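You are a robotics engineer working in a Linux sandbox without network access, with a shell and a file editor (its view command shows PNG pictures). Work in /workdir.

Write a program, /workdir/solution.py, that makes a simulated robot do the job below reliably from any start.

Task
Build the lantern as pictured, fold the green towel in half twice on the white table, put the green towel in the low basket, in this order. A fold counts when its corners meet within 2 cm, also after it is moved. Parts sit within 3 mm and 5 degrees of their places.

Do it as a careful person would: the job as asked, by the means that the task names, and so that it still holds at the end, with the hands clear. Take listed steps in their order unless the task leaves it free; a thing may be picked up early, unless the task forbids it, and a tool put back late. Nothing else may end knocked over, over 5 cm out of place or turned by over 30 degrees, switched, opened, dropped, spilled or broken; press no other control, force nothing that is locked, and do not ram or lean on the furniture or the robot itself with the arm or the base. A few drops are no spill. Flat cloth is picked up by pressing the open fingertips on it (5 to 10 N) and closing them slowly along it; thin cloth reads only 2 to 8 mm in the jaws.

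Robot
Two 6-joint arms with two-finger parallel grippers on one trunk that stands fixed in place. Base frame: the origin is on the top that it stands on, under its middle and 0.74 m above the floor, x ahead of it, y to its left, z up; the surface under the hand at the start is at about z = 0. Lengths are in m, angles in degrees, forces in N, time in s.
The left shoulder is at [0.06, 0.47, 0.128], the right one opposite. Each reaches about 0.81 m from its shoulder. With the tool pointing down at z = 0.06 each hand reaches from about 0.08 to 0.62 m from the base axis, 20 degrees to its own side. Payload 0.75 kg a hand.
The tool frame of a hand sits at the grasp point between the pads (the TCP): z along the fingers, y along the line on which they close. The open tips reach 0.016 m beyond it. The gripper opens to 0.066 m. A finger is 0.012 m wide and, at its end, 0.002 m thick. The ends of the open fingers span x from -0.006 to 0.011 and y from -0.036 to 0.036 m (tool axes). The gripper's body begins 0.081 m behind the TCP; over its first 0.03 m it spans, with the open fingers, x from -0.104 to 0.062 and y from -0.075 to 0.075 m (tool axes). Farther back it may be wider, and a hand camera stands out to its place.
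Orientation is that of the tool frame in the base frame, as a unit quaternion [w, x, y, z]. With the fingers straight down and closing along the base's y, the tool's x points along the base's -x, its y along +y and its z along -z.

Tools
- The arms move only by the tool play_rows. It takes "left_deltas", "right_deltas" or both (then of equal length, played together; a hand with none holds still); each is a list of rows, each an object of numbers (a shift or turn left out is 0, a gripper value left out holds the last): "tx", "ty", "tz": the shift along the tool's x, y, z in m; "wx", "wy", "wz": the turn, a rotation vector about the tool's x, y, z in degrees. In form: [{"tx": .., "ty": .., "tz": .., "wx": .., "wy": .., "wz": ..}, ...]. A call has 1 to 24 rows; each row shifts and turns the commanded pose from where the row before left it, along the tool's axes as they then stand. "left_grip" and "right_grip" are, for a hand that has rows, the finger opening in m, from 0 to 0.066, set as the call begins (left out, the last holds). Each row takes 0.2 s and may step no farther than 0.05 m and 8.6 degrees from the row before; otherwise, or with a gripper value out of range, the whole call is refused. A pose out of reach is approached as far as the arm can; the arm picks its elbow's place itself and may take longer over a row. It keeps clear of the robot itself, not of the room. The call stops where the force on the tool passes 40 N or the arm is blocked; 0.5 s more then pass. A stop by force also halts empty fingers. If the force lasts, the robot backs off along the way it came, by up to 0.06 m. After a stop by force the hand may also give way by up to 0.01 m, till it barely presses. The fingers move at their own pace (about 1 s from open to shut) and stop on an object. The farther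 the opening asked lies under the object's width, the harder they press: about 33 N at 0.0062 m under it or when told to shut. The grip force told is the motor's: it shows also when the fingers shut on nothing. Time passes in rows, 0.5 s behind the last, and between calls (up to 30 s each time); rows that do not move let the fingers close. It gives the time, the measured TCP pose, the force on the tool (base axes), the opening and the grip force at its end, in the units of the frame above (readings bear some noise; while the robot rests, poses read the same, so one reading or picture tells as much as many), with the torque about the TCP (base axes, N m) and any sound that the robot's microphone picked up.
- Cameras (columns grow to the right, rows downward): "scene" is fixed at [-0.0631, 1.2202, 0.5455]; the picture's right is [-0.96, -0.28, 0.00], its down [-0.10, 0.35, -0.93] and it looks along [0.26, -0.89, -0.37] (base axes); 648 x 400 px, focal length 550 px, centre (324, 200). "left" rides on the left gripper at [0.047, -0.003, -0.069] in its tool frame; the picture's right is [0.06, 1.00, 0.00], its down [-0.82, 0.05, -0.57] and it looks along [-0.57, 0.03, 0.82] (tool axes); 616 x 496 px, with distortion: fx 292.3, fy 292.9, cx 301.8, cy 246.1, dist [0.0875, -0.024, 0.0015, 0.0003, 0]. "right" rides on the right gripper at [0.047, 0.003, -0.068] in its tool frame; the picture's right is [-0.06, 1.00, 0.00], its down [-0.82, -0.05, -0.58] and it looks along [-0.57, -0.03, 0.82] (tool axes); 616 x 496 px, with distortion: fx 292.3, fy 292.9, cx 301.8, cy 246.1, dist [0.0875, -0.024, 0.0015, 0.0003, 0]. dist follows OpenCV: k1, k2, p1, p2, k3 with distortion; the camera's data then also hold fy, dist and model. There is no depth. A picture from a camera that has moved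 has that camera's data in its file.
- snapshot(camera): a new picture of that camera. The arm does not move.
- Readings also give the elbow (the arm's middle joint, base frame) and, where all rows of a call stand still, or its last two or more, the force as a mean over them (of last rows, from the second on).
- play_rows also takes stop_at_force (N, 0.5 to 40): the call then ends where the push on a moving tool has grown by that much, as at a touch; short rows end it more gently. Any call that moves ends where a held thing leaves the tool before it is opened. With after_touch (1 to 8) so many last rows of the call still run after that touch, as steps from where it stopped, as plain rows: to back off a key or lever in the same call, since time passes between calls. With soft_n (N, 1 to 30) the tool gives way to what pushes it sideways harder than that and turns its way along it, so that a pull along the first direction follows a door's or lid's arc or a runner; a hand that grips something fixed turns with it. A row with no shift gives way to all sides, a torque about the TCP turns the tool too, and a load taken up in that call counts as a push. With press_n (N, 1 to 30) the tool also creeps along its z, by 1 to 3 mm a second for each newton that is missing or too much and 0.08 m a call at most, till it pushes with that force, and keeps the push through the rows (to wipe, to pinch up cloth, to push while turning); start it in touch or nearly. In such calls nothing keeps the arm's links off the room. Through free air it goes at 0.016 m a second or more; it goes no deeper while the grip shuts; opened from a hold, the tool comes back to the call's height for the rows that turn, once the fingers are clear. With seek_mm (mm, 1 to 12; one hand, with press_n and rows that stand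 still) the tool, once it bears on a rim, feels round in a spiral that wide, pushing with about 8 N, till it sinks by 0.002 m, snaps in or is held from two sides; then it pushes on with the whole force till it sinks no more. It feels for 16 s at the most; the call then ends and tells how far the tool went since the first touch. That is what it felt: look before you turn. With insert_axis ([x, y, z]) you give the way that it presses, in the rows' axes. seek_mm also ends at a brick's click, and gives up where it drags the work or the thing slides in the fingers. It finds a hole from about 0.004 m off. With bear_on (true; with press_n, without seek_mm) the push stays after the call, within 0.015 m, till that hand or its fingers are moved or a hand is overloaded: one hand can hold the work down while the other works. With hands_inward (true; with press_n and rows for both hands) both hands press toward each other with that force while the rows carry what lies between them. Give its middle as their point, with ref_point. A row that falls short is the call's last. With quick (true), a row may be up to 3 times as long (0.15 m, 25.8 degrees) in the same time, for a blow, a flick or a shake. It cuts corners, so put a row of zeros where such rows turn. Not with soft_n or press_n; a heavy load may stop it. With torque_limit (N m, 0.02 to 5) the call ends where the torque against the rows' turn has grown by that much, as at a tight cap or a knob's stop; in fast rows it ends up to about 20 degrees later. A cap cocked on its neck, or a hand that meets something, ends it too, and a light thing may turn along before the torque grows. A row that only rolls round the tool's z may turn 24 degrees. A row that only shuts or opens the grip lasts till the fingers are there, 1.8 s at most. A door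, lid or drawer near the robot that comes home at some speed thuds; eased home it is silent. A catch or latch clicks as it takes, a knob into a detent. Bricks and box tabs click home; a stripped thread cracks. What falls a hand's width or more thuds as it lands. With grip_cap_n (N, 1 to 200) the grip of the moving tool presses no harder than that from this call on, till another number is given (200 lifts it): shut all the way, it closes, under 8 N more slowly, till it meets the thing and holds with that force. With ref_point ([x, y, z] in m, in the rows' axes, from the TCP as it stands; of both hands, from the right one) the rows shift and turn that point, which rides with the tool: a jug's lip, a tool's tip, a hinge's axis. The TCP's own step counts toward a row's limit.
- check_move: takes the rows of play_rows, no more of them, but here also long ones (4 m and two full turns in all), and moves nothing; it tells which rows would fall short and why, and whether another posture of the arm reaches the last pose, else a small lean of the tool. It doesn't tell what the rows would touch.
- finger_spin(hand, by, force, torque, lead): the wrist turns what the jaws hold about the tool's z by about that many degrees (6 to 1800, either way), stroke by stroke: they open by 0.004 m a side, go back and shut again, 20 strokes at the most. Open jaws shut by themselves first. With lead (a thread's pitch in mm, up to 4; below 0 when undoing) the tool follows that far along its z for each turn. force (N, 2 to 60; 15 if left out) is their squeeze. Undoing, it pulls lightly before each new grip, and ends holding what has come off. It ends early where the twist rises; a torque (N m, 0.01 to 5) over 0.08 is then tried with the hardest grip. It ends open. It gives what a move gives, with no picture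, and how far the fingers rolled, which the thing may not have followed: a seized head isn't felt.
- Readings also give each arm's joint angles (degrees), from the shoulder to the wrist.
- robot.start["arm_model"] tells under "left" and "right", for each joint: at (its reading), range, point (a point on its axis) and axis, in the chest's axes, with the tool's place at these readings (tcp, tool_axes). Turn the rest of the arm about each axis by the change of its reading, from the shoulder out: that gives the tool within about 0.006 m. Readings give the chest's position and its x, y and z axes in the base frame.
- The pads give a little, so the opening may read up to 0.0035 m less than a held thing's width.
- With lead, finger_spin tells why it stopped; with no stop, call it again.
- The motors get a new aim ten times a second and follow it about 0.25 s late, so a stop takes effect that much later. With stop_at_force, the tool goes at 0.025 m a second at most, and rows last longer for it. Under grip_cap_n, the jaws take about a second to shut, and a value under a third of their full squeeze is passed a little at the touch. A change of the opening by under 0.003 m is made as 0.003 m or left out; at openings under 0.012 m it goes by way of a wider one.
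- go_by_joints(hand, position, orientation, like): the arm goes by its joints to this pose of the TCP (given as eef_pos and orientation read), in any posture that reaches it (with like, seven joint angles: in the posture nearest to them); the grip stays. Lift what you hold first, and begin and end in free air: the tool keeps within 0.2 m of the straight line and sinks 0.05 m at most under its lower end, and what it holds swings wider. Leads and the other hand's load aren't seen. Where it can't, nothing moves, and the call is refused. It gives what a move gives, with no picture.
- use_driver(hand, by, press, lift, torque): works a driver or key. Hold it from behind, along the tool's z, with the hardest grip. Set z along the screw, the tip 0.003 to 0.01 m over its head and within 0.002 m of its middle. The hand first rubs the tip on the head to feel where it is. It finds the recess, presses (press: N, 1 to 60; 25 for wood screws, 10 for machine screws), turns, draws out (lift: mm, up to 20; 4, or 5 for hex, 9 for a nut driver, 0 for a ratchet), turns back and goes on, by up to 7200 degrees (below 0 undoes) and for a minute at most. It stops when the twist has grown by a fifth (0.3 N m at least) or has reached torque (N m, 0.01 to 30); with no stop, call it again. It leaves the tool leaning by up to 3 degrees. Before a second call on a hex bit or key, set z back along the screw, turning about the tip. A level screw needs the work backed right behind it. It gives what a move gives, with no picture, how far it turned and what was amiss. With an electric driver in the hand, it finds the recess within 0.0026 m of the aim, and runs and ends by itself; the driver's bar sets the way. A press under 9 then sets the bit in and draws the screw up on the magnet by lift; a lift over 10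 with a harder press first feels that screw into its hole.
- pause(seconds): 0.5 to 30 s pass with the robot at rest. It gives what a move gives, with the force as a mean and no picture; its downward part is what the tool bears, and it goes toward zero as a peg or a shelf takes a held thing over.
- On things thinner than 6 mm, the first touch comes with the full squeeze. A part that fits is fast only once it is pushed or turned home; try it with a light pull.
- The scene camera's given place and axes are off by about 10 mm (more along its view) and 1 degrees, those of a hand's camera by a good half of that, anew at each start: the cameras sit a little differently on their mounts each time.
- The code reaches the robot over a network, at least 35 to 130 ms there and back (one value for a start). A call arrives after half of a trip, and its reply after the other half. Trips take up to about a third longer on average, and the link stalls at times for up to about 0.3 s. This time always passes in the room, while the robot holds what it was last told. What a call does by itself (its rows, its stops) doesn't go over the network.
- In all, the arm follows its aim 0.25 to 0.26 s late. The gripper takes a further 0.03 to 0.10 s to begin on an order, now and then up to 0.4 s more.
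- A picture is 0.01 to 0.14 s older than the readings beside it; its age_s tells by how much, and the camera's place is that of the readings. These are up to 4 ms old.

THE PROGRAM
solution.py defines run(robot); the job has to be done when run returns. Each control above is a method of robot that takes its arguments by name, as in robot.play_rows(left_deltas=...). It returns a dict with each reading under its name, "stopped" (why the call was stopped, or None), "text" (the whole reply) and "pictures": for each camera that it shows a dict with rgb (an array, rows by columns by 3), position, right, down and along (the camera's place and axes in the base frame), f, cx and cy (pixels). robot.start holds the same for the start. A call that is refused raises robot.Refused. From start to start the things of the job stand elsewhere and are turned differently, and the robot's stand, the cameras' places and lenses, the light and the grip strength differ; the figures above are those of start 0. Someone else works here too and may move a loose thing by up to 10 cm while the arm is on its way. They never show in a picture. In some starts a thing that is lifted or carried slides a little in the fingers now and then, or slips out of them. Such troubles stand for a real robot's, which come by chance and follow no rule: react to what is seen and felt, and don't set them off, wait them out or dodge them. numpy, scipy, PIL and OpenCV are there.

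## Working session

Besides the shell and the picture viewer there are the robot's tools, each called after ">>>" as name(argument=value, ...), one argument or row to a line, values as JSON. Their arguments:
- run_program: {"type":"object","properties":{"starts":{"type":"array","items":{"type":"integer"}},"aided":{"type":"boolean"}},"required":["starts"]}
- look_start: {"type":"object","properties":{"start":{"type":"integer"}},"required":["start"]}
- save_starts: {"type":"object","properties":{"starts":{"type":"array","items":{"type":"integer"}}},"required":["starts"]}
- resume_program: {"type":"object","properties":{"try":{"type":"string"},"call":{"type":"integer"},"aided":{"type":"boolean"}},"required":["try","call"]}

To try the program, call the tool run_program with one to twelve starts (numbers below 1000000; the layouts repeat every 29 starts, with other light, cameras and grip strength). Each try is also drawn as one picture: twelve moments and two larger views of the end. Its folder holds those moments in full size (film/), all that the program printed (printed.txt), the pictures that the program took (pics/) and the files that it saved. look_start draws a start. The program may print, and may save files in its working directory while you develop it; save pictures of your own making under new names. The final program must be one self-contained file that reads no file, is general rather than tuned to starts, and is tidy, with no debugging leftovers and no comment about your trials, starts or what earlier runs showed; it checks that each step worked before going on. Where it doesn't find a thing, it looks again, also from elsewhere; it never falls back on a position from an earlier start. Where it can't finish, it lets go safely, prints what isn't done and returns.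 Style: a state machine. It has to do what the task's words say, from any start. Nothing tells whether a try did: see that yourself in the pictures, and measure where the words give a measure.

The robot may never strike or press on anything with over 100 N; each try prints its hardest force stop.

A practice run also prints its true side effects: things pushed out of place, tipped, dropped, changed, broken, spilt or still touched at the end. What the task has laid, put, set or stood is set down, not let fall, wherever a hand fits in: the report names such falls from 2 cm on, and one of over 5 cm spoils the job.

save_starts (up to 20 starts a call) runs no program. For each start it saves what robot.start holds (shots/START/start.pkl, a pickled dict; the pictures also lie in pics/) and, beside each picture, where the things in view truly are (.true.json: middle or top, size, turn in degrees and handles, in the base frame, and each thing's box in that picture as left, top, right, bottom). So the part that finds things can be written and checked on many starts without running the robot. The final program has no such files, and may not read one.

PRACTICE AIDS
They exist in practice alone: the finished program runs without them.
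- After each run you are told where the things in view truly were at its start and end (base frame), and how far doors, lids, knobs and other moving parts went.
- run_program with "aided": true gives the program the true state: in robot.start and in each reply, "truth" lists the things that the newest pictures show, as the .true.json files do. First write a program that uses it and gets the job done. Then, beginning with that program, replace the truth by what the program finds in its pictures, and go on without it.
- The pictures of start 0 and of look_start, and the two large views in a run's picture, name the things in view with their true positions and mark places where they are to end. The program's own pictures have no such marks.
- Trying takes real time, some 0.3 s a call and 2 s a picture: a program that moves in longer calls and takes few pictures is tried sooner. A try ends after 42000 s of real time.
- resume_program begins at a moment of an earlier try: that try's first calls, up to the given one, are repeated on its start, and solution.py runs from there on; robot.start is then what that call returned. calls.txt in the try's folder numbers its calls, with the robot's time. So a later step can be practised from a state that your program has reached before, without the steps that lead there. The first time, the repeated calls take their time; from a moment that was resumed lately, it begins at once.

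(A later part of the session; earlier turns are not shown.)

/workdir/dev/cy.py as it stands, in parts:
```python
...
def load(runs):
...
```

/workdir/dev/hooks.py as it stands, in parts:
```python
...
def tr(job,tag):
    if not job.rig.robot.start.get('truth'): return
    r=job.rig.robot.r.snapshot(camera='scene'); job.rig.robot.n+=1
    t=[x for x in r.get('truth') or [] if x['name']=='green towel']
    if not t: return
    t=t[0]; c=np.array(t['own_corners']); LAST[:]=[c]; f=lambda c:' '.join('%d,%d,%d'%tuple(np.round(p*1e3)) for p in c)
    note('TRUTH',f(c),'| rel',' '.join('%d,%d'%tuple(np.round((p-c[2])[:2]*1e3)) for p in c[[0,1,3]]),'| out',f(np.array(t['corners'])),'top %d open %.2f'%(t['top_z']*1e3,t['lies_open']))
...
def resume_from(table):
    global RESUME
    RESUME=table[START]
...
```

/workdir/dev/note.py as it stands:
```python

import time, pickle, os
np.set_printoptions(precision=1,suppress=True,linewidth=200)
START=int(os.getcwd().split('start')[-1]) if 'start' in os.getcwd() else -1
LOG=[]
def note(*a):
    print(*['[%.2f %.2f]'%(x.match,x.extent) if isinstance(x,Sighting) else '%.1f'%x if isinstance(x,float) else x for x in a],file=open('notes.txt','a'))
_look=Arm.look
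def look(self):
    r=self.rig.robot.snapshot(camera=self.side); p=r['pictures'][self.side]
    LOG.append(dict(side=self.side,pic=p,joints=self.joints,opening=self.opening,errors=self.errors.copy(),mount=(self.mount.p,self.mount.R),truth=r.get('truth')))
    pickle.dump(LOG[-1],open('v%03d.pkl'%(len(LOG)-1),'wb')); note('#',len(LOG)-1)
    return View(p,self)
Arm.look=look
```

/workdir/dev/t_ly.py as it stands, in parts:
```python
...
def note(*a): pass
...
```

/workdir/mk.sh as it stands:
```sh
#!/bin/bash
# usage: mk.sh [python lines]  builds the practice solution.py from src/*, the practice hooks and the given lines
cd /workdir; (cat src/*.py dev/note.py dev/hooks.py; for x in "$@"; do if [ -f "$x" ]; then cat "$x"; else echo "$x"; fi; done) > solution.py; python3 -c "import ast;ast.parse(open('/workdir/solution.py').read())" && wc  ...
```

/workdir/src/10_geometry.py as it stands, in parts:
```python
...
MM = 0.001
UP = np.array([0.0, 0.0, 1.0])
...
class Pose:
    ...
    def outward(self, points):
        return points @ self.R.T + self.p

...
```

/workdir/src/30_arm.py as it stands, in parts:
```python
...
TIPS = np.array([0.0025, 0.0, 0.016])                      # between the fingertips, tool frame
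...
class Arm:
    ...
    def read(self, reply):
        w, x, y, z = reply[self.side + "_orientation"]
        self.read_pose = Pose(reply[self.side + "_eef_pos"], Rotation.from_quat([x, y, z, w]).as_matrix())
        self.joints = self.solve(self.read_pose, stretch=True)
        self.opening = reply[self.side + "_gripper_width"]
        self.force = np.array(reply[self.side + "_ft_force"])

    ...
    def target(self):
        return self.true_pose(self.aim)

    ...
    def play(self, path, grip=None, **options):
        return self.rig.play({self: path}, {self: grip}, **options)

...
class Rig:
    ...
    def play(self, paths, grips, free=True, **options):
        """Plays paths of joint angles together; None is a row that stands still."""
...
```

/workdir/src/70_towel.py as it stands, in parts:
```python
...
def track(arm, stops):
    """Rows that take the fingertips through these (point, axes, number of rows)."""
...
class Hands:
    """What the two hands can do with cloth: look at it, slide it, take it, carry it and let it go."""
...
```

```bash
cd /workdir && for s in 253 254 255 256 257 259 260 261 262 264 265; do echo $s; awk '/== fold_twice/{f=1} f&&/^==/&&!/fold_twice/{f=0} f&&(/TRUTH/||/pinch/||/shut/||/carried/)' runs/126_start$s/notes.txt | cut -c1-150; done; cat dev/sc1.py dev/scs.py
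```

```text
253
pinch left nod 0 off 2.0 touch 3.2 a 43.2 side 51.7 [ 0.3 -0.4  5.3]
shut 7.7
TRUTH 188,-172,3 190,-182,7 195,248,39 200,257,31 | rel -7,-420 -5,-430 5,9 | out 200,257,31 190,-182,7 332,-171,5 301,282,5 top 39 open 0.49
carried [-0.7  0.7  0.2] 7.3
carried [ 1.4  0.5 -0.5] 7.1
TRUTH 183,-181,3 184,-193,7 193,-193,14 184,-177,20 | rel -10,12 -9,0 -9,16 | out 184,-193,7 324,-192,37 336,28,6 191,41,5 top 37 open 0.27
254
pinch left nod 0 off 2.1 touch 2.9 a 43.8 side 50.9 [ 0.2 -0.6 -2.4]
shut 7.4
TRUTH 180,-162,3 187,-174,4 197,258,43 204,270,24 | rel -17,-420 -10,-432 7,12 | out 204,270,24 187,-174,4 324,-163,3 306,291,6 top 43 open 0.50
carried [-2.1  2.6 -2.1] 7.0
carried [ 2.2 -0.2  1.1] 7.0
TRUTH 180,-163,3 188,-175,5 183,-178,12 185,-174,19 | rel -3,15 5,3 2,4 | out 181,52,17 183,-178,12 321,-181,33 326,41,3 top 39 open 0.27
255
pinch left nod 0 off 1.1 touch 3.1 a 43.6 side 50.5 [ 0.2 -0.5  4.6]
shut 6.7
TRUTH 179,-156,3 184,-169,4 186,252,32 198,272,21 | rel -7,-408 -2,-421 12,20 | out 198,272,21 184,-169,4 323,-159,4 306,293,12 top 34 open 0.50
carried [-1.9  0.3 -2. ] 6.5
carried [ 0.9  2.6 -3.1] 6.5
TRUTH 177,-158,3 183,-171,5 184,-170,15 175,-151,20 | rel -7,12 -1,-1 -9,19 | out 183,-171,5 308,-174,30 332,42,21 187,65,7 top 49 open 0.28
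256
pinch left nod 0 off 2.5 touch 2.5 a 43.6 side 50.9 [ 0.7 -1.4 -0.5]
shut 7.3
TRUTH 192,-165,3 194,-176,7 209,276,9 218,274,2 | rel -17,-441 -15,-452 9,-2 | out 209,276,9 194,-176,7 336,-164,3 318,292,19 top 33 open 0.48
carried [ 0.2  2.3 -1.9] 6.6
carried [ 0.4 -0.5 -0.3] 6.6
TRUTH 192,-166,3 194,-177,6 196,-196,8 195,-179,23 | rel -4,30 -2,19 -1,17 | out 192,42,22 196,-196,8 330,-193,28 336,38,3 top 38 open 0.27
257
pinch left nod 0 off -0.6 touch 3.0 a 43.6 side 50.8 [-1.3  0.1 -0.5]
shut 6.4
TRUTH 186,-170,3 190,-181,3 200,252,31 209,259,3 | rel -14,-422 -10,-433 9,7 | out 200,252,31 190,-181,3 330,-170,5 317,285,9 top 40 open 0.51
carried [-1.7  1.9 -3.6] 4.6
carried [2.3 0.6 1.1] 4.6
TRUTH 185,-175,3 190,-187,4 196,-190,18 203,-171,27 | rel -11,15 -6,3 7,19 | out 185,45,3 190,-187,4 331,-173,4 329,39,13 top 51 open 0.27
259
pinch left nod 0 off -0.3 touch 3.1 a 44.0 side 50.9 [ 1.1 -1.9  9.4]
shut 7.1
TRUTH 188,-168,3 188,-176,17 189,262,18 206,269,18 | rel -1,-430 -1,-438 17,7 | out 189,262,18 188,-176,17 331,-168,5 313,286,11 top 32 open 0.50
carried [-0.2  2.2 -2. ] 7.0
carried [ 1.1  0.3 -0.7] 7.0
TRUTH 181,-173,3 178,-182,10 187,-187,16 182,-172,22 | rel -6,14 -9,5 -5,15 | out 178,-182,10 324,-195,31 342,22,18 199,49,15 top 33 open 0.27
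260
pinch left nod 0 off 1.3 touch 2.5 a 43.6 side 50.2 [-1.2  1.4  1.6]
shut 7.4
TRUTH 195,-162,3 210,-176,5 190,265,28 199,270,22 | rel 5,-427 20,-441 9,5 | out 190,265,28 195,-162,3 340,-156,3 305,296,14 top 35 open 0.49
carried [-0.2 -0.8 -4.3] 6.7
carried [0.8 0.6 3.3] 6.7
TRUTH 195,-163,3 210,-176,5 195,-175,12 199,-173,18 | rel 0,12 15,-1 4,2 | out 192,52,22 195,-175,12 335,-185,25 337,46,3 top 36 open 0.27
261
pinch left nod 0 off 2.4 touch 3.3 a 44.3 side 51.0 [ 1.3 -1.8  3.9]
shut 7.0
TRUTH 187,-160,3 194,-174,3 210,257,36 212,263,16 | rel -23,-417 -16,-431 2,6 | out 205,257,19 194,-174,3 330,-162,3 315,270,47 top 53 open 0.47
carried [-0.7  0.6 -1.5] 6.2
carried [ 1.  -0.2  0.5] 4.8
TRUTH 187,-161,3 194,-175,3 185,-171,14 188,-159,25 | rel 2,10 9,-4 3,12 | out 189,59,12 185,-171,14 320,-174,31 333,42,3 top 39 open 0.27
262
pinch left nod 0 off -0.0 touch 2.4 a 44.0 side 51.4 [-1.   1.9  2.5]
shut 6.7
TRUTH 187,-163,3 191,-176,3 190,257,33 200,272,19 | rel -3,-420 1,-433 10,15 | out 200,272,19 191,-176,3 331,-162,4 309,287,27 top 37 open 0.50
carried [ 0.8  2.4 -1. ] 6.4
carried [ 1.4 -0.9  2.1] 6.4
TRUTH 186,-164,3 191,-178,4 191,-182,13 187,-171,19 | rel -5,18 0,4 -4,11 | out 191,-182,13 328,-190,23 332,39,3 190,51,24 top 33 open 0.28
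264
pinch left nod 0 off 0.1 touch 2.6 a 42.5 side 51.1 [ 0.2 -1.2  0.9]
shut 6.5
TRUTH 185,-165,3 183,-174,11 210,245,33 215,266,3 | rel -25,-410 -27,-419 5,21 | out 183,-174,11 328,-169,6 326,245,46 215,266,3 top 62 open 0.49
carried [-0.9  1.1 -2.4] 4.6
carried [ 1.7 -0.3  0.1] 4.6
TRUTH 184,-177,3 183,-186,11 193,-188,19 195,-172,26 | rel -9,11 -10,2 2,16 | out 187,44,3 183,-186,11 329,-178,34 329,36,4 top 42 open 0.27
265
pinch left nod 0 off -0.7 touch 2.4 a 44.2 side 51.2 [-1.6  3.3  1.9]
shut 6.5
TRUTH 187,-167,3 192,-176,4 209,268,23 207,266,3 | rel -22,-435 -17,-444 -2,-2 | out 207,266,3 192,-176,4 331,-164,4 314,271,51 top 57 open 0.49
carried [-0.2  0.8  0.5] 4.7
carried [ 2.3 -1.6  2.3] 4.7
TRUTH 187,-167,3 192,-177,5 195,-176,20 195,-166,26 | rel -8,9 -3,-1 0,10 | out 189,56,11 192,-177,5 331,-172,35 334,43,20 top 38 open 0.27
# repeated scooping grips with variants, no folding
V=dict(h=0.0035,dp=0.0,up=0.0)
def rise_angle(layers, opening):
    return np.degrees(np.arcsin(layers * (V['h'] if opening else 0.0035) / max(opening, 0.007 * layers)))
def _scoop(self,pinch):
    pin = pinch.arm.target.outward(TIPS) + pinch.gape(pinch.opening, rise_angle(2, pinch.opening))-UP*V['dp']
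    F=[]
    for opening in (0.041, 0.028, 0.014, 0):
        lean = rise_angle(2, opening)
        self.narrow(pinch.arm, opening, pinch.pose(pin - pinch.gape(opening or 0.006, lean)+UP*(0 if opening else V['up']+V['dp']), lean), 0.007)
        F.append('%.0f/%.1f'%(pinch.arm.force[2],(pinch.arm.tips+pinch.gape(pinch.arm.opening,lean))[2]/MM))
    note('F',*F)
Hands.scoop=_scoop
VARS=[dict(h=0.0035,dp=0.0,up=0.002),dict(h=0.0025,dp=0.0,up=0.002),dict(h=0.0035,dp=0.0025,up=0.002),dict(h=0.0025,dp=0.0025,up=0.002)]
def _fold(job):
    T=job.towel; H=T.hands; H.park(T.right); corner=T.spread.corners[3]
    for k in range(12):
        V.update(VARS[(k+START)%len(VARS)]); note('VAR',*[x/MM for x in V.values()]); tr(job,'')
        pinch = Pinch(T.left, T.spread.turn - 90, 90, 0.05, 0.05)
        try:
            c=LAST[0]; corner=Corner(at_height(c[3],0.008),corner.inward)
            H.straddle(pinch,corner,2); H.scoop(pinch); note('shut',T.left.opening/MM); tr(job,'')
            H.carry({T.left:[(T.left.tips+UP*0.012+pinch.along*-0.004,T.left.target.R,3)]},0)
            H.release(T.left,away=-T.left.target.R[:,2]*0.06)
        except Trouble as t: note('TROUBLE',t); H.let_go()
    return None
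Job.fold_twice=_fold
resume_from({240:('120_start240',323),246:('120_start246',353),247:('120_start247',373),250:('120_start250',313),252:('120_start252',302),258:('120_start258',350)})
import sys,glob,re,numpy as np
rows=[]
for d in sorted(sum([glob.glob('/workdir/runs/%s*'%a) for a in sys.argv[1:]],[])):
    for blk in open(d+'/notes.txt').read().split('VAR')[1:]:
        L=blk.split('\n'); T=[np.array([list(map(int,p.split(','))) for p in l.split()[1:5]]) for l in L if l.startswith('TRUTH')]
        g=lambda k:' '.join(l[len(k):].strip()[:40] for l in L if l.startswith(k))
        rows.append((L[0].strip(),d[-3:],'e',(T[0][3]-T[0][2])[1],'z2',T[0][2][2],'w',g('shut'),'F',g('F '),'STOP' if 'TROUBLE' in blk else '',(T[1][3]-T[1][2]) if len(T)>1 else ''))
for r in sorted(rows,key=lambda r:r[0]): print(*r)
```

```bash
cd /workdir && cat dev/v.py; ls runs/126_start263 | head -80 | tr '\n' ' '; awk '/== find_basket/{f=1} f' runs/126_start263/notes.txt | head -40 | cut -c1-200
```

```text
import sys; sys.path.insert(0,'/workdir/dev')
from lib import *
def loadv(run,i,rig=None):
    run=glob.glob(f'/workdir/runs/{run}*')[0]; d=pickle.load(open(f'{run}/v{i:03d}.pkl','rb'))
    rig=rig or Rig(FakeRobot(int(run.split('start')[1]))); a=getattr(rig,d['side'])
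    a.errors=d['errors']; a.mount=Pose(*d['mount']); a.joints=d['joints']; a.opening=d['opening']
    v=View(d['pic'],a); v.truth=d.get('truth'); return v
def whole(v,label='',k=0.75):
    im=cv2.resize(cv2.rotate(rgb8(v),cv2.ROTATE_180),None,fx=k,fy=k,interpolation=cv2.INTER_AREA); cv2.putText(im,str(label),(4,16),0,0.55,(0,255,255),1); return im
if __name__=='__main__':
    tiles([whole(loadv(sys.argv[1],int(i)),i,float(sys.argv[3])) for i in sys.argv[4:]],int(sys.argv[2]))
calls.txt ck000.pkl ck038.pkl ck054.pkl ck062.pkl ck072.pkl ck073.pkl ck083.pkl ck093.pkl ck094.pkl ck104.pkl ck113.pkl ck114.pkl ck124.pkl ck127.pkl ck133.pkl ck136.pkl ck142.pkl ck145.pkl ck153.pkl ck166.pkl ck169.pkl ck180.pkl ck190.pkl ck191.pkl ck198.pkl ck208.pkl ck231.pkl ck241.pkl ck244.pkl ck245.pkl ck252.pkl ck254.pkl ck255.pkl ck263.pkl ck265.pkl ck266.pkl ck274.pkl ck276.pkl ck277.pkl ck285.pkl ck287.pkl ck288.pkl ck296.pkl ck298.pkl ck299.pkl ck307.pkl ck309.pkl ck310.pkl ck318.pkl ck320.pkl film film.png notes.txt pics printed.txt solution.py v000.pkl v001.pkl v002.pkl v003.pkl v004.pkl v005.pkl v006.pkl v007.pkl v008.pkl v009.pkl v010.pkl v011.pkl v012.pkl v013.pkl v014.pkl v015.pkl v016.pkl v017.pkl v018.pkl v019.pkl v020.pkl v021.pkl v022.pkl == find_basket call 191 real 317
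# 58
basket [ 392. -459.    0.] 0.0 [-0.  43.8 80.4 91.6]
# 59
# 60
basket [ 392. -456.    0.] 0.0 [49.8 49.9 68.6 85.1]
== look_at_towel call 198 real 331
# 61
# 62
# 63
# 64
spread 0 1071.0 [323.9 -83.8] 13.9 [ 232.4 -340.6] [ 524.2 -266.1] [407.5 168.6] [131.5 102.8]
== open_flap call 208 real 343
way left 0.0 0 0 0
# 65
corner [349.6 -26.9] 198.0 108.0 0.95 0.92
take left touch 2.4 shut [0.2 0.3 4.3] lean 0.0 w 3.9
room 54.3
carried [-1.2 -0.2 -0.2] 3.5
TRUTH 274,-256,3 284,-65,8 359,75,3 188,59,52 | rel -85,-331 -75,-140 -171,-16 | out 110,40,23 274,-256,3 376,-133,3 293,139,5 top 52 open 0.58
== look_at_towel call 231 real 435
# 66
# 67
# 68
spread 1 759.4 [257.9 -35.1] 13.2 [ 227.  -277.2] [ 396.1 -179.6] [344.5 146. ] [ 64.  170.5]
== check_fold call 241 real 451
# 69
corner [ 259.  -266.2] 478.0 403.0 0.31 0.43
corner [ 261.  -269.2] 478.0 406.0 0.19 0.60
TROUBLE a corner of the fold is not to be seen
== let_go call 244 real 456
TRUTH 274,-256,3 284,-65,8 359,75,3 188,59,52 | rel -85,-331 -75,-140 -171,-16 | out 110,40,23 274,-256,3 376,-133,3 293,139,5 top 52 open 0.58
== look_at_towel call 245 real 457
# 70
# 71
# 72
spread 1 748.0 [256.9 -11.8] 21.8 [ 209.5 -236.6] [ 388.7 -119.2] [329.8 226.3] [99.6 82.4]
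== check_fold call 252 real 465
# 73
corner [ 217.5 -202.6] 493.5 391.5 0.71 0.24
```

```bash
cd /workdir && python3 - <<'EOF'
import glob,re
rows=[]
for d in sorted(glob.glob('runs/1[0-2]*')):
    try: L=open(d+'/notes.txt').read().split('\n')
    except: continue
    st=''; tk=[]; way=''; cor=''
    for l in L:
        l=re.sub(' +',' ',l).replace('[ ','[').replace(' ]',']')
        if l.startswith('=='): st=l.split()[1]; tk=[]
        elif st=='open_flap':
            if l.startswith('way'): way=' '.join(l.split()[3:])
            elif l.startswith('corner'): cor=re.findall(r'\[.*?\]',l)[0]
            elif l.startswith('take'): tk.append(l)
            elif l.startswith('carried'): cw=l.split()[-1]
            elif l.startswith('TRUTH') and tk:
                t=tk[-1].split(); rows.append((d[5:8],d[-3:],t[1][0],cor,'way',way,'n',len(tk),'touch',t[3],'shut',t[7],'w',t[-1],cw,'top',l.split('top ')[1]))
for r in rows[-75:]: print(*r)
EOF
```

```text
Traceback (most recent call last):
  File "<stdin>", line 16, in <module>
NameError: name 'cw' is not defined
```

View /workdir/runs/126_start263/film.png

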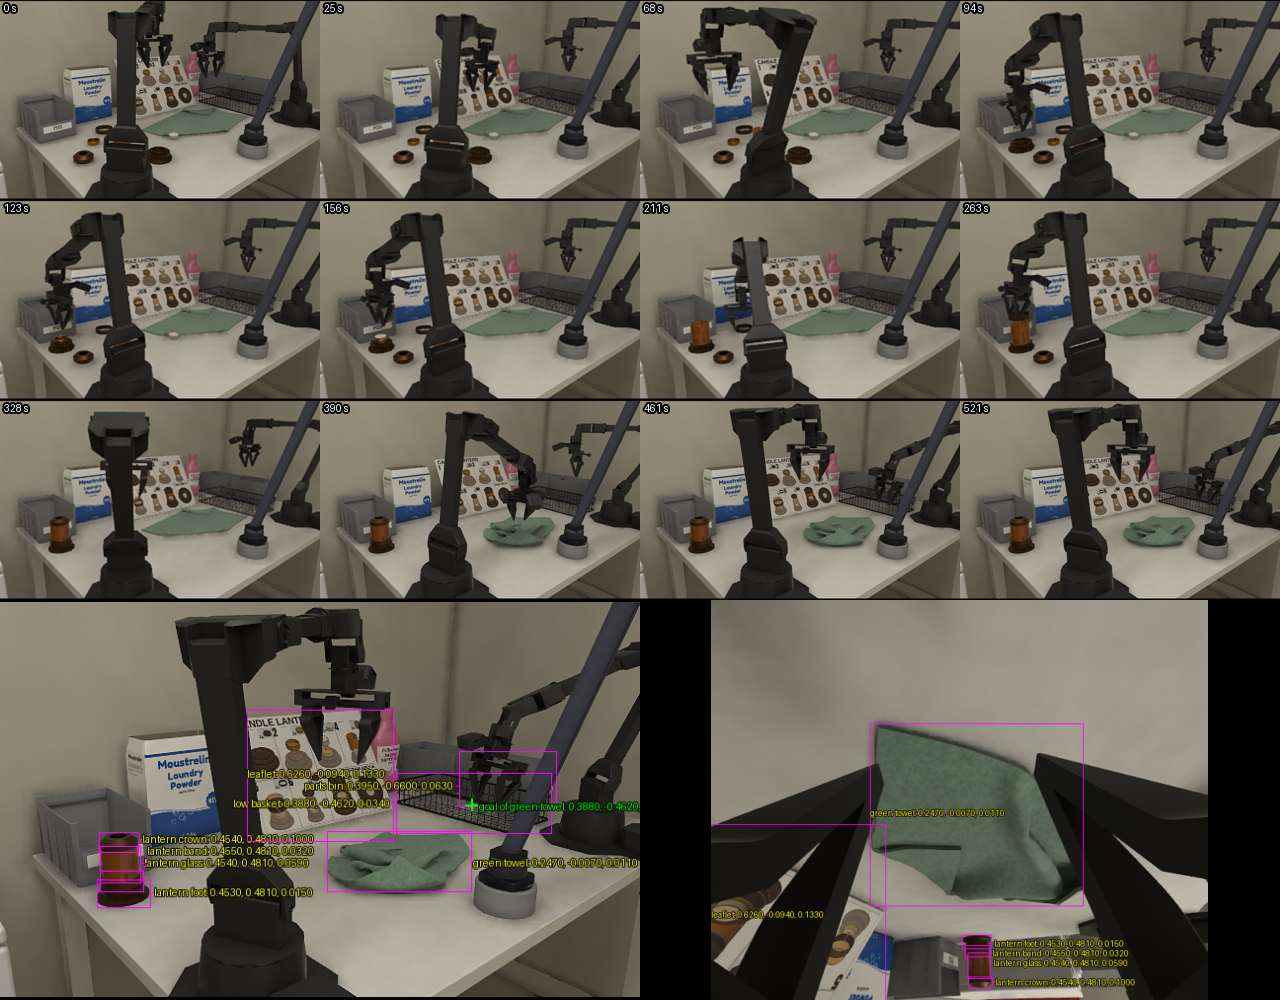

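```bash
cd /workdir && cat > dev/flaps.py <<'EOF'
import glob,re,sys
rows=[]
for d in sorted(sum([glob.glob('/workdir/runs/%s*'%a) for a in sys.argv[1:]],[])):
    try: L=open(d+'/notes.txt').read().split('\n')
    except: continue
    st=''; tk=[]; way=''; cor=''; cw=''
    for l in L:
        l=re.sub(' +',' ',l).replace('[ ','[').replace(' ]',']')
        if l.startswith('=='): st=l.split()[1]; tk=[]
        elif st=='open_flap':
            if l.startswith('way'): way=' '.join(l.split()[3:])
            elif l.startswith('corner'): cor=re.findall(r'\[.*?\]',l)[0]
            elif l.startswith('take'): tk.append(l)
            elif l.startswith('carried'): cw=l.split()[-1]
            elif l.startswith('TRUTH') and tk:
                t=tk[-1].split(); rows.append((d.split('/')[-1][:3],d[-3:],t[1][0],cor,'way',way,'n',len(tk),'touch',t[3],'shut',t[7],'w',t[-1],cw,'top',l.split('top ')[1]))
for r in rows: print(*r)
EOF
python3 dev/flaps.py 11 12 | tail -75
```

```text
115 230 l [331. -48.1] way 0 0 0 n 1 touch 4.7 shut 4.6] w 3.7 3.7 top 18 open 0.93
115 230 r [320.6 -205.8] way 0 0 0 n 1 touch 4.9 shut 4.3] w 4.8 4.7 top 10 open 1.00
115 232 l [420.4 -61.5] way 180 0 15 n 1 touch 7.1 shut 4.6] w 6.2 6.0 top 18 open 0.93
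115 232 r [403.3 -219.9] way 0 0 0 n 1 touch 3.3 shut 4.8] w 3.9 3.9 top 26 open 0.99
115 233 l [420.5 -45.6] way 180 0 12 n 3 touch 12.3 shut -2.4] w 3.9 3.9 top 18 open 0.94
115 233 r [396.4 -208.] way 0 0 0 n 1 touch 6.3 shut 4.6] w 4.1 4.1 top 27 open 0.99
115 234 l [349.9 -26.8] way 0 0 0 n 3 touch 11.3 shut -1.6] w 0.0  top 18 open 0.81
115 234 l [348.1 -27.6] way 0 0 0 n 2 touch 7.1 shut -2.3] w 3.8 3.5 top 18 open 0.93
115 234 r [348.6 -177.6] way 0 0 0 n 1 touch 6.3 shut 4.1] w 5.8 5.8 top 10 open 0.99
115 235 l [400.3 -54.7] way 180 0 12 n 2 touch 11.3 shut -0.5] w 3.6 3.6 top 18 open 0.93
115 235 r [377.1 -216.2] way 0 0 0 n 1 touch 6.4 shut 4.6] w 5.8 5.4 top 16 open 1.00
115 236 l [436.5 -45.8] way 180 0 18 n 1 touch 2.0 shut 4.6] w 4.6 4.5 top 18 open 0.94
115 236 r [407.6 -205.3] way 0 0 0 n 1 touch 8.6 shut 4.2] w 4.3 4.3 top 8 open 1.00
115 237 l [399.4 48.8] way 0 0 0 n 1 touch 3.3 shut 5.4] w 4.2 4.2 top 18 open 0.94
115 237 r [379.2 -118.3] way 0 0 0 n 1 touch 4.2 shut 4.5] w 5.0 5.0 top 10 open 0.99
115 238 l [402.3 2.3] way 0 0 0 n 3 touch 8.5 shut 0.] w 3.5 3.5 top 18 open 0.93
115 238 r [381.9 -163.] way 0 0 0 n 1 touch 3.0 shut 4.5] w 4.9 4.9 top 13 open 1.00
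115 239 l [398.1 -59.7] way 180 0 12 n 1 touch 12.2 shut 0.4] w 5.4 5.3 top 18 open 0.94
115 239 r [373.4 -219.9] way 0 0 0 n 1 touch 3.3 shut 5.] w 3.4 3.4 top 9 open 1.00
115 242 l [403.5 148.5] way 180 0 0 n 1 touch 3.8 shut 4.] w 3.8 3.8 top 18 open 0.94
115 242 r [381. -18.3] way 0 0 0 n 3 touch 9.2 shut 1.6] w 0.0 3.8 top 23 open 0.93
115 242 r [399.7 14.8] way 0 15 27 n 1 touch 10.7 shut 3.5] w 2.9 2.9 top 28 open 0.99
115 251 l [421.8 138.2] way 180 0 0 n 1 touch 4.1 shut 4.6] w 4.3 4.3 top 18 open 0.94
115 251 r [386.6 -24.1] way 0 0 0 n 3 touch 8.7 shut 2.3] w 0.0 4.3 top 17 open 0.94
115 251 r [387.8 -19.7] way 0 0 0 n 1 touch 4.3 shut 4.9] w 4.6 4.6 top 8 open 1.00
120 240 l [373.4 -63.9] way 180 0 9 n 1 touch 11.1 shut -2.5] w 4.2 4.2 top 18 open 0.93
120 240 r [350.5 -222.7] way 0 0 0 n 1 touch 5.9 shut 4.6] w 4.7 4.7 top 11 open 0.99
120 243 l [400.9 -55.2] way 180 0 12 n 3 touch 9.0 shut -0.1] w 0.0  top 23 open 0.80
120 243 l [380.7 -81.1] way 180 0 15 n 1 touch 4.0 shut 4.4] w 5.1 4.7 top 18 open 0.91
120 243 r [377.2 -220.1] way 0 0 0 n 1 touch 1.8 shut 4.] w 4.7 4.7 top 11 open 0.99
120 244 l [369.7 -48.1] way 180 0 6 n 3 touch 10.0 shut -0.5] w 0.0  top 18 open 0.81
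120 244 l [369.1 -47.8] way 0 0 -3 n 1 touch 0.8 shut 3.6] w 4.0 3.8 top 18 open 0.93
120 244 r [349.8 -205.4] way 0 0 0 n 1 touch 6.0 shut 4.9] w 4.8 4.8 top 11 open 0.99
120 245 l [414.5 -59.] way 180 0 15 n 2 touch 10.3 shut 0.8] w 4.7 4.7 top 18 open 0.94
120 245 r [390. -221.] way 0 0 0 n 1 touch 1.8 shut 4.9] w 4.5 4.5 top 13 open 1.00
120 246 l [418.2 -51.3] way 180 0 15 n 2 touch 11.0 shut -1.] w 2.7 2.7 top 18 open 0.93
120 246 r [391.7 -215.8] way 0 0 0 n 1 touch 2.8 shut 4.2] w 5.5 5.5 top 9 open 0.99
120 247 l [404. -56.1] way 180 0 12 n 3 touch 12.5 shut -5.6] w 2.4 2.4 top 18 open 0.93
120 247 r [380.8 -219.3] way 0 0 0 n 1 touch 5.6 shut 4.6] w 3.6 3.6 top 18 open 1.00
120 248 l [406.8 -52.] way 180 0 12 n 1 touch 4.7 shut 0.4] w 3.9 3.7 top 46 open 0.57
120 249 l [415.4 -62.3] way 180 0 15 n 2 touch 10.6 shut -3.5] w 3.0 2.8 top 18 open 0.93
120 249 r [375.8 -218.8] way 0 0 0 n 1 touch 3.1 shut 3.4] w 3.9 3.9 top 11 open 0.99
120 250 l [398.2 46.9] way 0 0 0 n 1 touch 4.5 shut 4.5] w 4.6 4.6 top 18 open 0.94
120 250 r [375.5 -113.2] way 0 0 0 n 1 touch 6.1 shut 5.2] w 4.0 4.0 top 10 open 1.00
120 252 l [426.8 -51.1] way 180 0 15 n 1 touch 8.9 shut 3.9] w 3.6 3.6 top 18 open 0.95
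120 252 r [388. -211.] way 0 0 0 n 1 touch 2.9 shut 4.4] w 3.0 3.0 top 9 open 1.00
120 258 l [407.5 149.2] way 180 0 0 n 1 touch 2.8 shut 5.] w 5.0 5.0 top 18 open 0.94
120 258 r [384.1 -16.5] way 0 0 0 n 2 touch 11.3 shut 1.] w 4.7 4.5 top 11 open 1.00
126 253 r [406.6 -63.] way 0 0 0 n 1 touch 6.1 shut 3.2] w 4.3 4.3 top 18 open 0.94
126 253 r [384.4 -229.1] way 0 0 0 n 1 touch 6.0 shut 4.5] w 4.9 4.8 top 13 open 0.99
126 254 r [389.8 -60.8] way 0 0 0 n 1 touch 4.7 shut 4.6] w 4.3 4.3 top 18 open 0.94
126 254 r [363.1 -227.8] way 0 0 0 n 1 touch 3.5 shut 4.] w 3.9 3.5 top 10 open 1.00
126 255 l [411.5 -39.3] way 180 0 12 n 1 touch 6.3 shut 4.2] w 5.0 5.0 top 18 open 0.94
126 255 r [388.7 -200.7] way 0 0 0 n 1 touch 5.9 shut 5.] w 4.0 3.8 top 10 open 0.99
126 256 r [358. -52.6] way 0 0 0 n 1 touch 4.5 shut 3.4] w 4.6 4.6 top 18 open 0.93
126 256 r [336.1 -217.] way 0 0 0 n 1 touch 3.0 shut 4.6] w 3.8 3.8 top 9 open 1.00
126 257 r [390.3 -57.8] way 0 0 0 n 1 touch 7.2 shut 3.3] w 5.2 5.2 top 18 open 0.94
126 257 r [369. -222.5] way 0 0 0 n 1 touch 3.5 shut 4.6] w 3.5 3.5 top 9 open 1.00
126 259 r [330.6 -50.5] way 0 0 0 n 1 touch 4.2 shut 3.9] w 3.9 3.7 top 18 open 0.93
126 259 r [321. -202.6] way 0 0 0 n 1 touch 3.6 shut 4.2] w 5.1 3.1 top 9 open 1.00
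126 260 r [392.5 -57.6] way 0 0 0 n 1 touch 0.2 shut 4.3] w 4.8 4.7 top 18 open 0.93
126 260 r [368.1 -221.8] way 0 0 0 n 1 touch 0.4 shut 4.9] w 5.2 5.2 top 9 open 1.00
126 261 r [419.1 -57.7] way 0 0 0 n 5 touch 10.6 shut -2.2] w 2.9 2.9 top 18 open 0.92
126 261 r [405.7 -226.9] way 0 0 0 n 1 touch 4.3 shut 4.9] w 4.4 4.4 top 29 open 0.98
126 262 l [422.8 -44.2] way 180 0 15 n 1 touch 5.8 shut 5.] w 5.5 5.5 top 18 open 0.94
126 262 r [397.8 -209.1] way 0 0 0 n 1 touch 5.0 shut 4.1] w 5.2 5.2 top 28 open 0.99
126 263 l [349.6 -26.9] way 0 0 0 n 1 touch 2.4 shut 4.3] w 3.9 3.5 top 52 open 0.58
126 264 r [396.3 -54.] way 0 0 0 n 1 touch 4.0 shut 4.9] w 4.8 4.6 top 18 open 0.94
126 264 r [376.4 -219.6] way 0 0 0 n 1 touch 5.2 shut 4.2] w 3.6 3.4 top 12 open 1.00
126 265 r [434.6 -46.9] way 0 0 0 n 1 touch 5.6 shut 4.4] w 4.5 4.5 top 18 open 0.90
126 265 r [413.6 -193.3] way 0 0 0 n 1 touch 7.0 shut 4.7] w 6.0 6.0 top 11 open 0.98
```

```bash
cd /workdir && sed -n 205,235p runs/126_start263/calls.txt | cut -c1-260; python3 dev/v.py 126_start263 2 0.9 65 64
```

```text
205 346.6 s play_rows
206 346.7 s snapshot
207 348.0 s play_rows
208 348.1 s snapshot
209 349.4 s play_rows
210 354.4 s play_rows
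211 356.3 s play_rows
212 356.4 s snapshot
213 359.7 s play_rows
214 361.9 s play_rows
215 364.1 s play_rows
216 366.4 s play_rows
217 368.6 s play_rows
218 370.0 s play_rows
219 370.8 s play_rows
220 371.7 s play_rows
221 372.5 s play_rows
222 373.3 s play_rows
223 374.1 s play_rows
224 375.0 s play_rows
225 377.8 s play_rows
226 380.0 s play_rows
227 383.5 s play_rows
228 386.7 s play_rows
229 388.5 s play_rows
230 390.1 s play_rows
231 390.3 s snapshot
232 395.1 s play_rows
233 397.4 s play_rows
234 400.0 s play_rows
235 400.1 s snapshot
```

View /workdir/out/m.png

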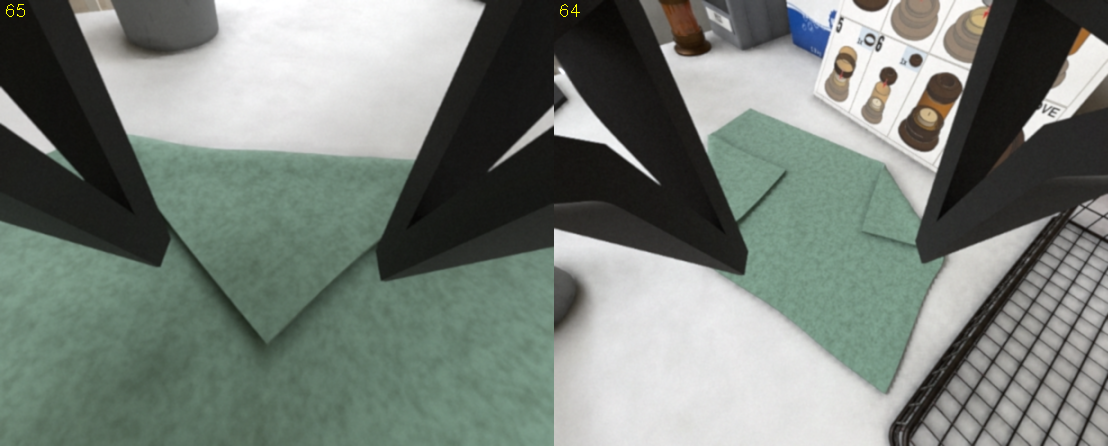

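```bash
cd /workdir && cat > dev/f2all.py <<'EOF'
import sys,glob,re,numpy as np
def tru(l): return np.array([list(map(int,p.split(','))) for p in l.split()[1:5]])
rows=[]
for d in sorted(sum([glob.glob('/workdir/runs/%s*'%a) for a in sys.argv[1:]],[])):
    try: L=open(d+'/notes.txt').read().split('\n')
    except: continue
    st=''; T=[]; prev=None; w=None; cw=None
    for l in L:
        l=re.sub(' +',' ',l).replace('[ ','[').replace(' ]',']')
        if l.startswith('=='):
            if st=='fold_twice' and T and np.ptp(T[-1][0][:,1])<80 and w:
                c,top=T[-1]; y=c[:,1]-c[0,1]; x=c[:,0]-c[0,0]
                pre=(prev[0][3]-prev[0][2]) if prev is not None else [np.nan]*2
                rows.append((int(d.split('/')[-1][:3]),int(d[-3:]),pre[1],pre[0],w,cw,-y[1],y[3]-y[2],-y[1]+y[3]-y[2],(y[2]+y[3]-y[1])/2,top,x[1],x[2],x[3]))
            if T: prev=T[-1]
            st=l.split()[1]; T=[]; w=None
        elif l.startswith('TRUTH'): T.append((tru(l),int(l.split('top ')[1].split()[0])))
        elif l.startswith('shut'): w=float(l.split()[1])
        elif l.startswith('carried'): cw=float(l.split()[-1])
R=np.array(rows)
if __name__=='__main__':
    print('run start pre prex w cw e01 e32 total s top x1 x2 x3')
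    for r in R: print(*['%g'%v for v in r])
    np.set_printoptions(precision=1,suppress=True,linewidth=200); print('mean',np.nanmean(R[:,2:],0)); print('sd',np.nanstd(R[:,2:],0))
EOF
python3 dev/f2all.py 10 11 12
```

```text
run start pre prex w cw e01 e32 total s top x1 x2 x3
102 197 10 4 7.6 6.7 7 6 13 2.5 38 8 -3 -2
102 198 6 1 9.2 8 3 18 21 -4.5 52 1 5 3
102 199 10 3 8.9 8.5 7 7 14 1 42 9 4 1
102 200 10 1 10 8 8 10 18 3 47 9 3 2
102 201 5 2 9.4 8.5 4 18 22 -3 41 -4 -4 -4
102 202 12 5 11.6 11.6 8 10 18 5 40 17 2 0
102 204 11 4 9.9 9.3 7 7 14 2 45 4 -4 -2
102 206 8 3 9.6 8.7 4 16 20 1 46 -6 -5 -4
102 207 10 2 8.9 8.1 7 15 22 3 50 7 6 2
102 208 9 0 9.4 8.4 6 16 22 3 49 4 9 5
106 209 9 1 9.2 7.7 6 19 25 -10.5 43 0 2 0
106 210 10 1 11.4 11.7 7 10 17 -4.5 40 7 1 -1
106 211 8 0 10.8 9.7 5 17 22 -10 40 -1 6 1
106 214 8 2 11.5 11.5 6 12 18 -2 36 -5 -8 -9
106 215 7 4 9 8.4 7 17 24 -3 43 -6 -8 -7
106 216 9 1 9.1 7.8 6 18 24 -12 43 0 2 -1
106 217 7 5 8.6 8.2 4 21 25 -7.5 43 -4 -6 -1
106 221 4 -1 8.9 7.4 4 19 23 -8.5 43 -1 4 1
106 222 5 -8 9.8 8 2 12 14 -1 38 -1 9 -1
107 209 nan nan 4.5 4.5 6 17 23 -12.5 38 0 3 -1
108 216 nan nan 4.6 4.6 6 19 25 -16.5 34 0 -1 -10
114 213 9 -1 4.5 4.5 10 16 26 4 42 8 6 -5
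115 230 10 4 4.5 4.4 14 6 20 -1 40 9 6 5
115 232 11 0 4.6 4.6 10 16 26 -14 34 3 12 6
115 234 8 4 4.5 4.5 6 19 25 -10.5 37 1 0 -4
115 235 8 0 4.7 4.7 11 15 26 -5 45 5 9 5
115 236 10 0 4.6 4.6 12 17 29 -11.5 33 -3 3 0
115 238 11 2 4.6 4.6 12 8 20 -10 33 3 1 -1
115 239 7 -3 4.3 4.3 10 18 28 -18 34 3 21 10
115 242 6 3 4.5 4.5 12 18 30 -2 34 -1 2 -2
115 251 11 3 4.3 4.3 11 19 30 -13 33 1 5 -4
120 240 9 -1 9.1 8.1 8 19 27 -6.5 42 2 7 4
120 243 9 1 10.1 7 8 8 16 0 40 1 3 -2
120 244 10 5 6 5.6 9 11 20 1 36 0 -2 -2
120 245 12 4 11 11 10 8 18 -2 37 1 -1 -1
120 246 6 2 9.4 8.2 11 20 31 -4.5 44 2 -4 -7
120 247 11 6 6 5.5 12 3 15 0.5 39 3 -3 0
120 249 12 4 6.4 6 10 7 17 -5.5 37 0 -2 0
120 250 10 -1 10.6 10.2 9 11 20 -5 38 1 0 -4
120 252 12 7 8 7.8 14 19 33 -15.5 33 0 0 4
120 258 7 0 11.5 12.2 9 11 20 0 36 -3 0 0
126 253 11 -1 7.7 7.1 12 16 28 2 37 1 10 1
126 254 13 1 7.4 7 12 4 16 -7 39 8 3 5
126 255 13 4 6.7 6.5 13 19 32 4 49 6 7 -2
126 256 12 0 7.3 6.6 11 17 28 -16 38 2 4 3
126 257 10 3 6.4 4.6 12 19 31 0.5 51 5 11 18
126 259 9 2 7.1 7 9 15 24 -2 33 -3 6 1
126 260 16 5 7.4 6.7 13 2 15 -4.5 36 15 0 4
126 261 13 3 7 4.8 14 12 26 3 39 7 -2 1
126 262 15 4 6.7 6.4 14 11 25 -5.5 33 5 5 1
126 264 9 3 6.5 4.6 9 16 25 1.5 42 -1 9 11
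126 265 12 0 6.5 4.7 10 10 20 1 38 5 8 8
mean [ 9.6  1.9  7.7  7.1  8.8 13.7 22.5 -4.2 39.9  2.4  2.7  0.5]
sd [2.5 2.6 2.3 2.2 3.1 5.  5.2 6.2 5.  4.8 5.5 4.9]
```

```bash
cd /workdir && cat > dev/f2a.py <<'EOF'
# the second fold with the truth told after every stop
_carry=Hands.carry; _release=Hands.release
JOB=[]
def carry(self,stops,summit,free=False):
    (arm,ss),=stops.items()
    for s in ss:
        _carry(self,{arm:[s]},0,free and s is ss[-1]); note('tips',arm.tips/MM); tr(JOB[0],'')
def release(self,*arms,opening=0.04,away=UP*0.05):
    self.rig.play({arm: [None] * 4 for arm in arms}, {arm: opening for arm in arms}, free=False); note('opened'); tr(JOB[0],'')
    for k in range(3):
        self.rig.play({arm: track(arm, [(arm.target.outward(TIPS) + away/3, arm.target.R, 2)]) for arm in arms}, {},free=False); tr(JOB[0],'')
Hands.carry=carry; Hands.release=release
PATCH=JOB.append
UNTIL='look_at_towel'
resume_from({253:('126_start253',304),254:('126_start254',380),255:('126_start255',295),256:('126_start256',288),257:('126_start257',321),259:('126_start259',316),260:('126_start260',368),261:('126_start261',337),262:('126_start262',342),264:('126_start264',308),265:('126_start265',324)})
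EOF
./mk.sh dev/f2a.py; python3 - <<'EOF'
import json,glob
for s in (0,10):
  f=glob.glob('/workdir/shots/%d/pics/*scene*.true.json'%s)[0]
  d=json.load(open(f)); d=d if isinstance(d,list) else d.get('things',d)
  for t in d:
    if t['name'] in('white table','green towel'): print({k:v for k,v in t.items() if k!='box'})
EOF
```

```text
2278 solution.py
{'name': 'green towel', 'centre': [0.397, -0.118, 0.004], 'corners': [[0.367, 0.076, 0.003], [0.274, -0.356, 0.003], [0.449, -0.33, 0.013], [0.504, 0.128, 0.003]], 'top_z': 0.018, 'own_corners': [[0.274, -0.356, 0.003], [0.409, -0.228, 0.008], [0.504, 0.128, 0.003], [0.426, -0.059, 0.008]], 'lies_open': 0.81}
{'name': 'white table', 'top': [0.35, -0.1, 0.0], 'size': [1.28, 0.84], 'yaw': -90.0}
{'name': 'green towel', 'centre': [0.371, 0.088, 0.004], 'corners': [[0.314, 0.242, 0.004], [0.237, -0.146, 0.003], [0.413, -0.126, 0.014], [0.489, 0.33, 0.003]], 'top_z': 0.018, 'own_corners': [[0.237, -0.146, 0.003], [0.378, -0.021, 0.008], [0.489, 0.33, 0.003], [0.402, 0.147, 0.008]], 'lies_open': 0.81}
{'name': 'white table', 'top': [0.35, 0.1, 0.0], 'size': [1.28, 0.84], 'yaw': -90.0}
```

>>> resume_program(
  try="126_start256",
  call=288,
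  aided=true,
)

```text
start 256: the program ran to its end; ended at 546 s after 37 calls; force stops 0; side effects: none; picture: runs/127_start256/film.png
truly, at the start (base frame, m): lantern foot middle [0.192, 0.168, 0.015], turned -65.0 degrees; lantern cup middle [0.369, 0.345, 0.007], turned 60.0 degrees; lantern tealight middle [0.128, 0.282, 0.009], turned -21.0 degrees; lantern glass middle [0.461, 0.279, 0.035], turned 0.0 degrees; lantern band middle [0.237, 0.439, 0.008], turned 59.0 degrees; lantern crown middle [0.489, 0.186, 0.013], turned -71.0 degrees; green towel middle [0.331, -0.11, 0.004], its own corners [[0.196, -0.343, 0.003], [0.338, -0.219, 0.008], [0.451, 0.131, 0.003], [0.363, -0.051, 0.008]], 81% lying open; white table top [0.35, -0.1, 0.0], turned -90.0 degrees; leaflet middle [0.655, -0.106, 0.133], turned -93.0 degrees; laundry powder box middle [0.7, 0.25, 0.118], turned -90.0 degrees; low basket middle [0.384, -0.467, 0.034], turned -91.0 degrees
truly, at the end (base frame, m): lantern foot middle [0.423, 0.44, 0.015], turned -33.0 degrees; lantern glass middle [0.422, 0.441, 0.059], turned -9.0 degrees; lantern band middle [0.423, 0.441, 0.032], turned 68.0 degrees; lantern crown middle [0.421, 0.441, 0.1], turned -74.0 degrees; green towel middle [0.261, -0.072, 0.012], its own corners [[0.192, -0.166, 0.003], [0.194, -0.177, 0.006], [0.194, -0.194, 0.007], [0.189, -0.177, 0.018]], 26% lying open; white table top [0.35, -0.1, 0.0], turned -90.0 degrees; low basket top [0.384, -0.467, 0.004], turned -91.0 degrees; low basket middle [0.384, -0.467, 0.034], turned -91.0 degrees; parts bin middle [0.395, -0.66, 0.063], turned -90.0 degrees; leaflet middle [0.655, -0.106, 0.133], turned -93.0 degrees
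```

>>> resume_program(
  try="126_start253",
  call=304,
  aided=true,
)

```text
start 253: the program ran to its end; ended at 538 s after 37 calls; force stops 0; side effects: none; picture: runs/128_start253/film.png
truly, at the start (base frame, m): lantern foot middle [0.119, 0.318, 0.015], turned 5.0 degrees; lantern cup middle [0.241, 0.079, 0.007], turned 42.0 degrees; lantern tealight middle [0.21, 0.384, 0.009], turned 93.0 degrees; lantern glass middle [0.519, 0.24, 0.035], turned -7.0 degrees; lantern band middle [0.409, 0.28, 0.008], turned 72.0 degrees; lantern crown middle [0.259, 0.266, 0.013], turned -70.0 degrees; green towel middle [0.375, -0.123, 0.004], its own corners [[0.245, -0.359, 0.003], [0.384, -0.232, 0.008], [0.49, 0.121, 0.003], [0.406, -0.063, 0.008]], 81% lying open; white table top [0.35, -0.1, 0.0], turned -90.0 degrees; low basket top [0.399, -0.456, 0.004], turned -87.0 degrees; leaflet middle [0.628, -0.101, 0.133], turned -91.0 degrees; laundry powder box middle [0.7, 0.25, 0.118], turned -90.0 degrees; low basket middle [0.399, -0.456, 0.034], turned -87.0 degrees
truly, at the end (base frame, m): lantern foot middle [0.323, 0.405, 0.015], turned 60.0 degrees; lantern glass middle [0.323, 0.405, 0.059], turned 6.0 degrees; lantern band middle [0.323, 0.405, 0.032], turned 84.0 degrees; lantern crown middle [0.323, 0.405, 0.1], turned -39.0 degrees; green towel middle [0.258, -0.072, 0.012], its own corners [[0.187, -0.171, 0.003], [0.189, -0.182, 0.007], [0.192, -0.189, 0.014], [0.184, -0.171, 0.019]], 27% lying open; white table top [0.35, -0.1, 0.0], turned -90.0 degrees; low basket top [0.399, -0.456, 0.004], turned -87.0 degrees; low basket middle [0.399, -0.456, 0.034], turned -87.0 degrees; parts bin middle [0.395, -0.66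, 0.063], turned -90.0 degrees; leaflet middle [0.637, -0.099, 0.133], turned -88.0 degrees
```

>>> resume_program(
  try="126_start260",
  call=368,
  aided=true,
)

```text
start 260: the program ran to its end; ended at 658 s after 37 calls; force stops 0; side effects: none; picture: runs/129_start260/film.png
truly, at the start (base frame, m): lantern foot middle [0.198, 0.095, 0.015], turned -130.0 degrees; lantern tealight middle [0.39, 0.308, 0.009], turned 101.0 degrees; lantern glass middle [0.399, 0.39, 0.035], turned -9.0 degrees; lantern band middle [0.545, 0.275, 0.008], turned -8.0 degrees; lantern crown middle [0.272, 0.411, 0.013], turned 103.0 degrees; green towel middle [0.371, -0.112, 0.004], its own corners [[0.238, -0.346, 0.003], [0.378, -0.221, 0.008], [0.489, 0.13, 0.003], [0.402, -0.053, 0.008]], 81% lying open; white table top [0.35, -0.1, 0.0], turned -90.0 degrees; low basket top [0.39, -0.456, 0.004], turned -88.0 degrees; leaflet middle [0.65, -0.078, 0.133], turned -91.0 degrees; laundry powder box middle [0.7, 0.25, 0.118], turned -90.0 degrees; low basket middle [0.39, -0.456, 0.034], turned -88.0 degrees
truly, at the end (base frame, m): lantern foot middle [0.466, 0.479, 0.015], turned -158.0 degrees; lantern glass middle [0.467, 0.479, 0.059], turned -94.0 degrees; lantern band middle [0.466, 0.479, 0.032], turned -66.0 degrees; lantern crown middle [0.467, 0.479, 0.1], turned 29.0 degrees; green towel middle [0.265, -0.066, 0.013], its own corners [[0.195, -0.163, 0.003], [0.21, -0.177, 0.005], [0.196, -0.181, 0.011], [0.198, -0.177, 0.017]], 27% lying open; white table top [0.35, -0.1, 0.0], turned -90.0 degrees; low basket top [0.39, -0.456, 0.004], turned -88.0 degrees; low basket middle [0.39, -0.456, 0.034], turned -88.0 degrees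; parts bin middle [0.395, -0.66, 0.063], turned -90.0 degrees; leaflet middle [0.65, -0.078, 0.133], turned -91.0 degrees
```

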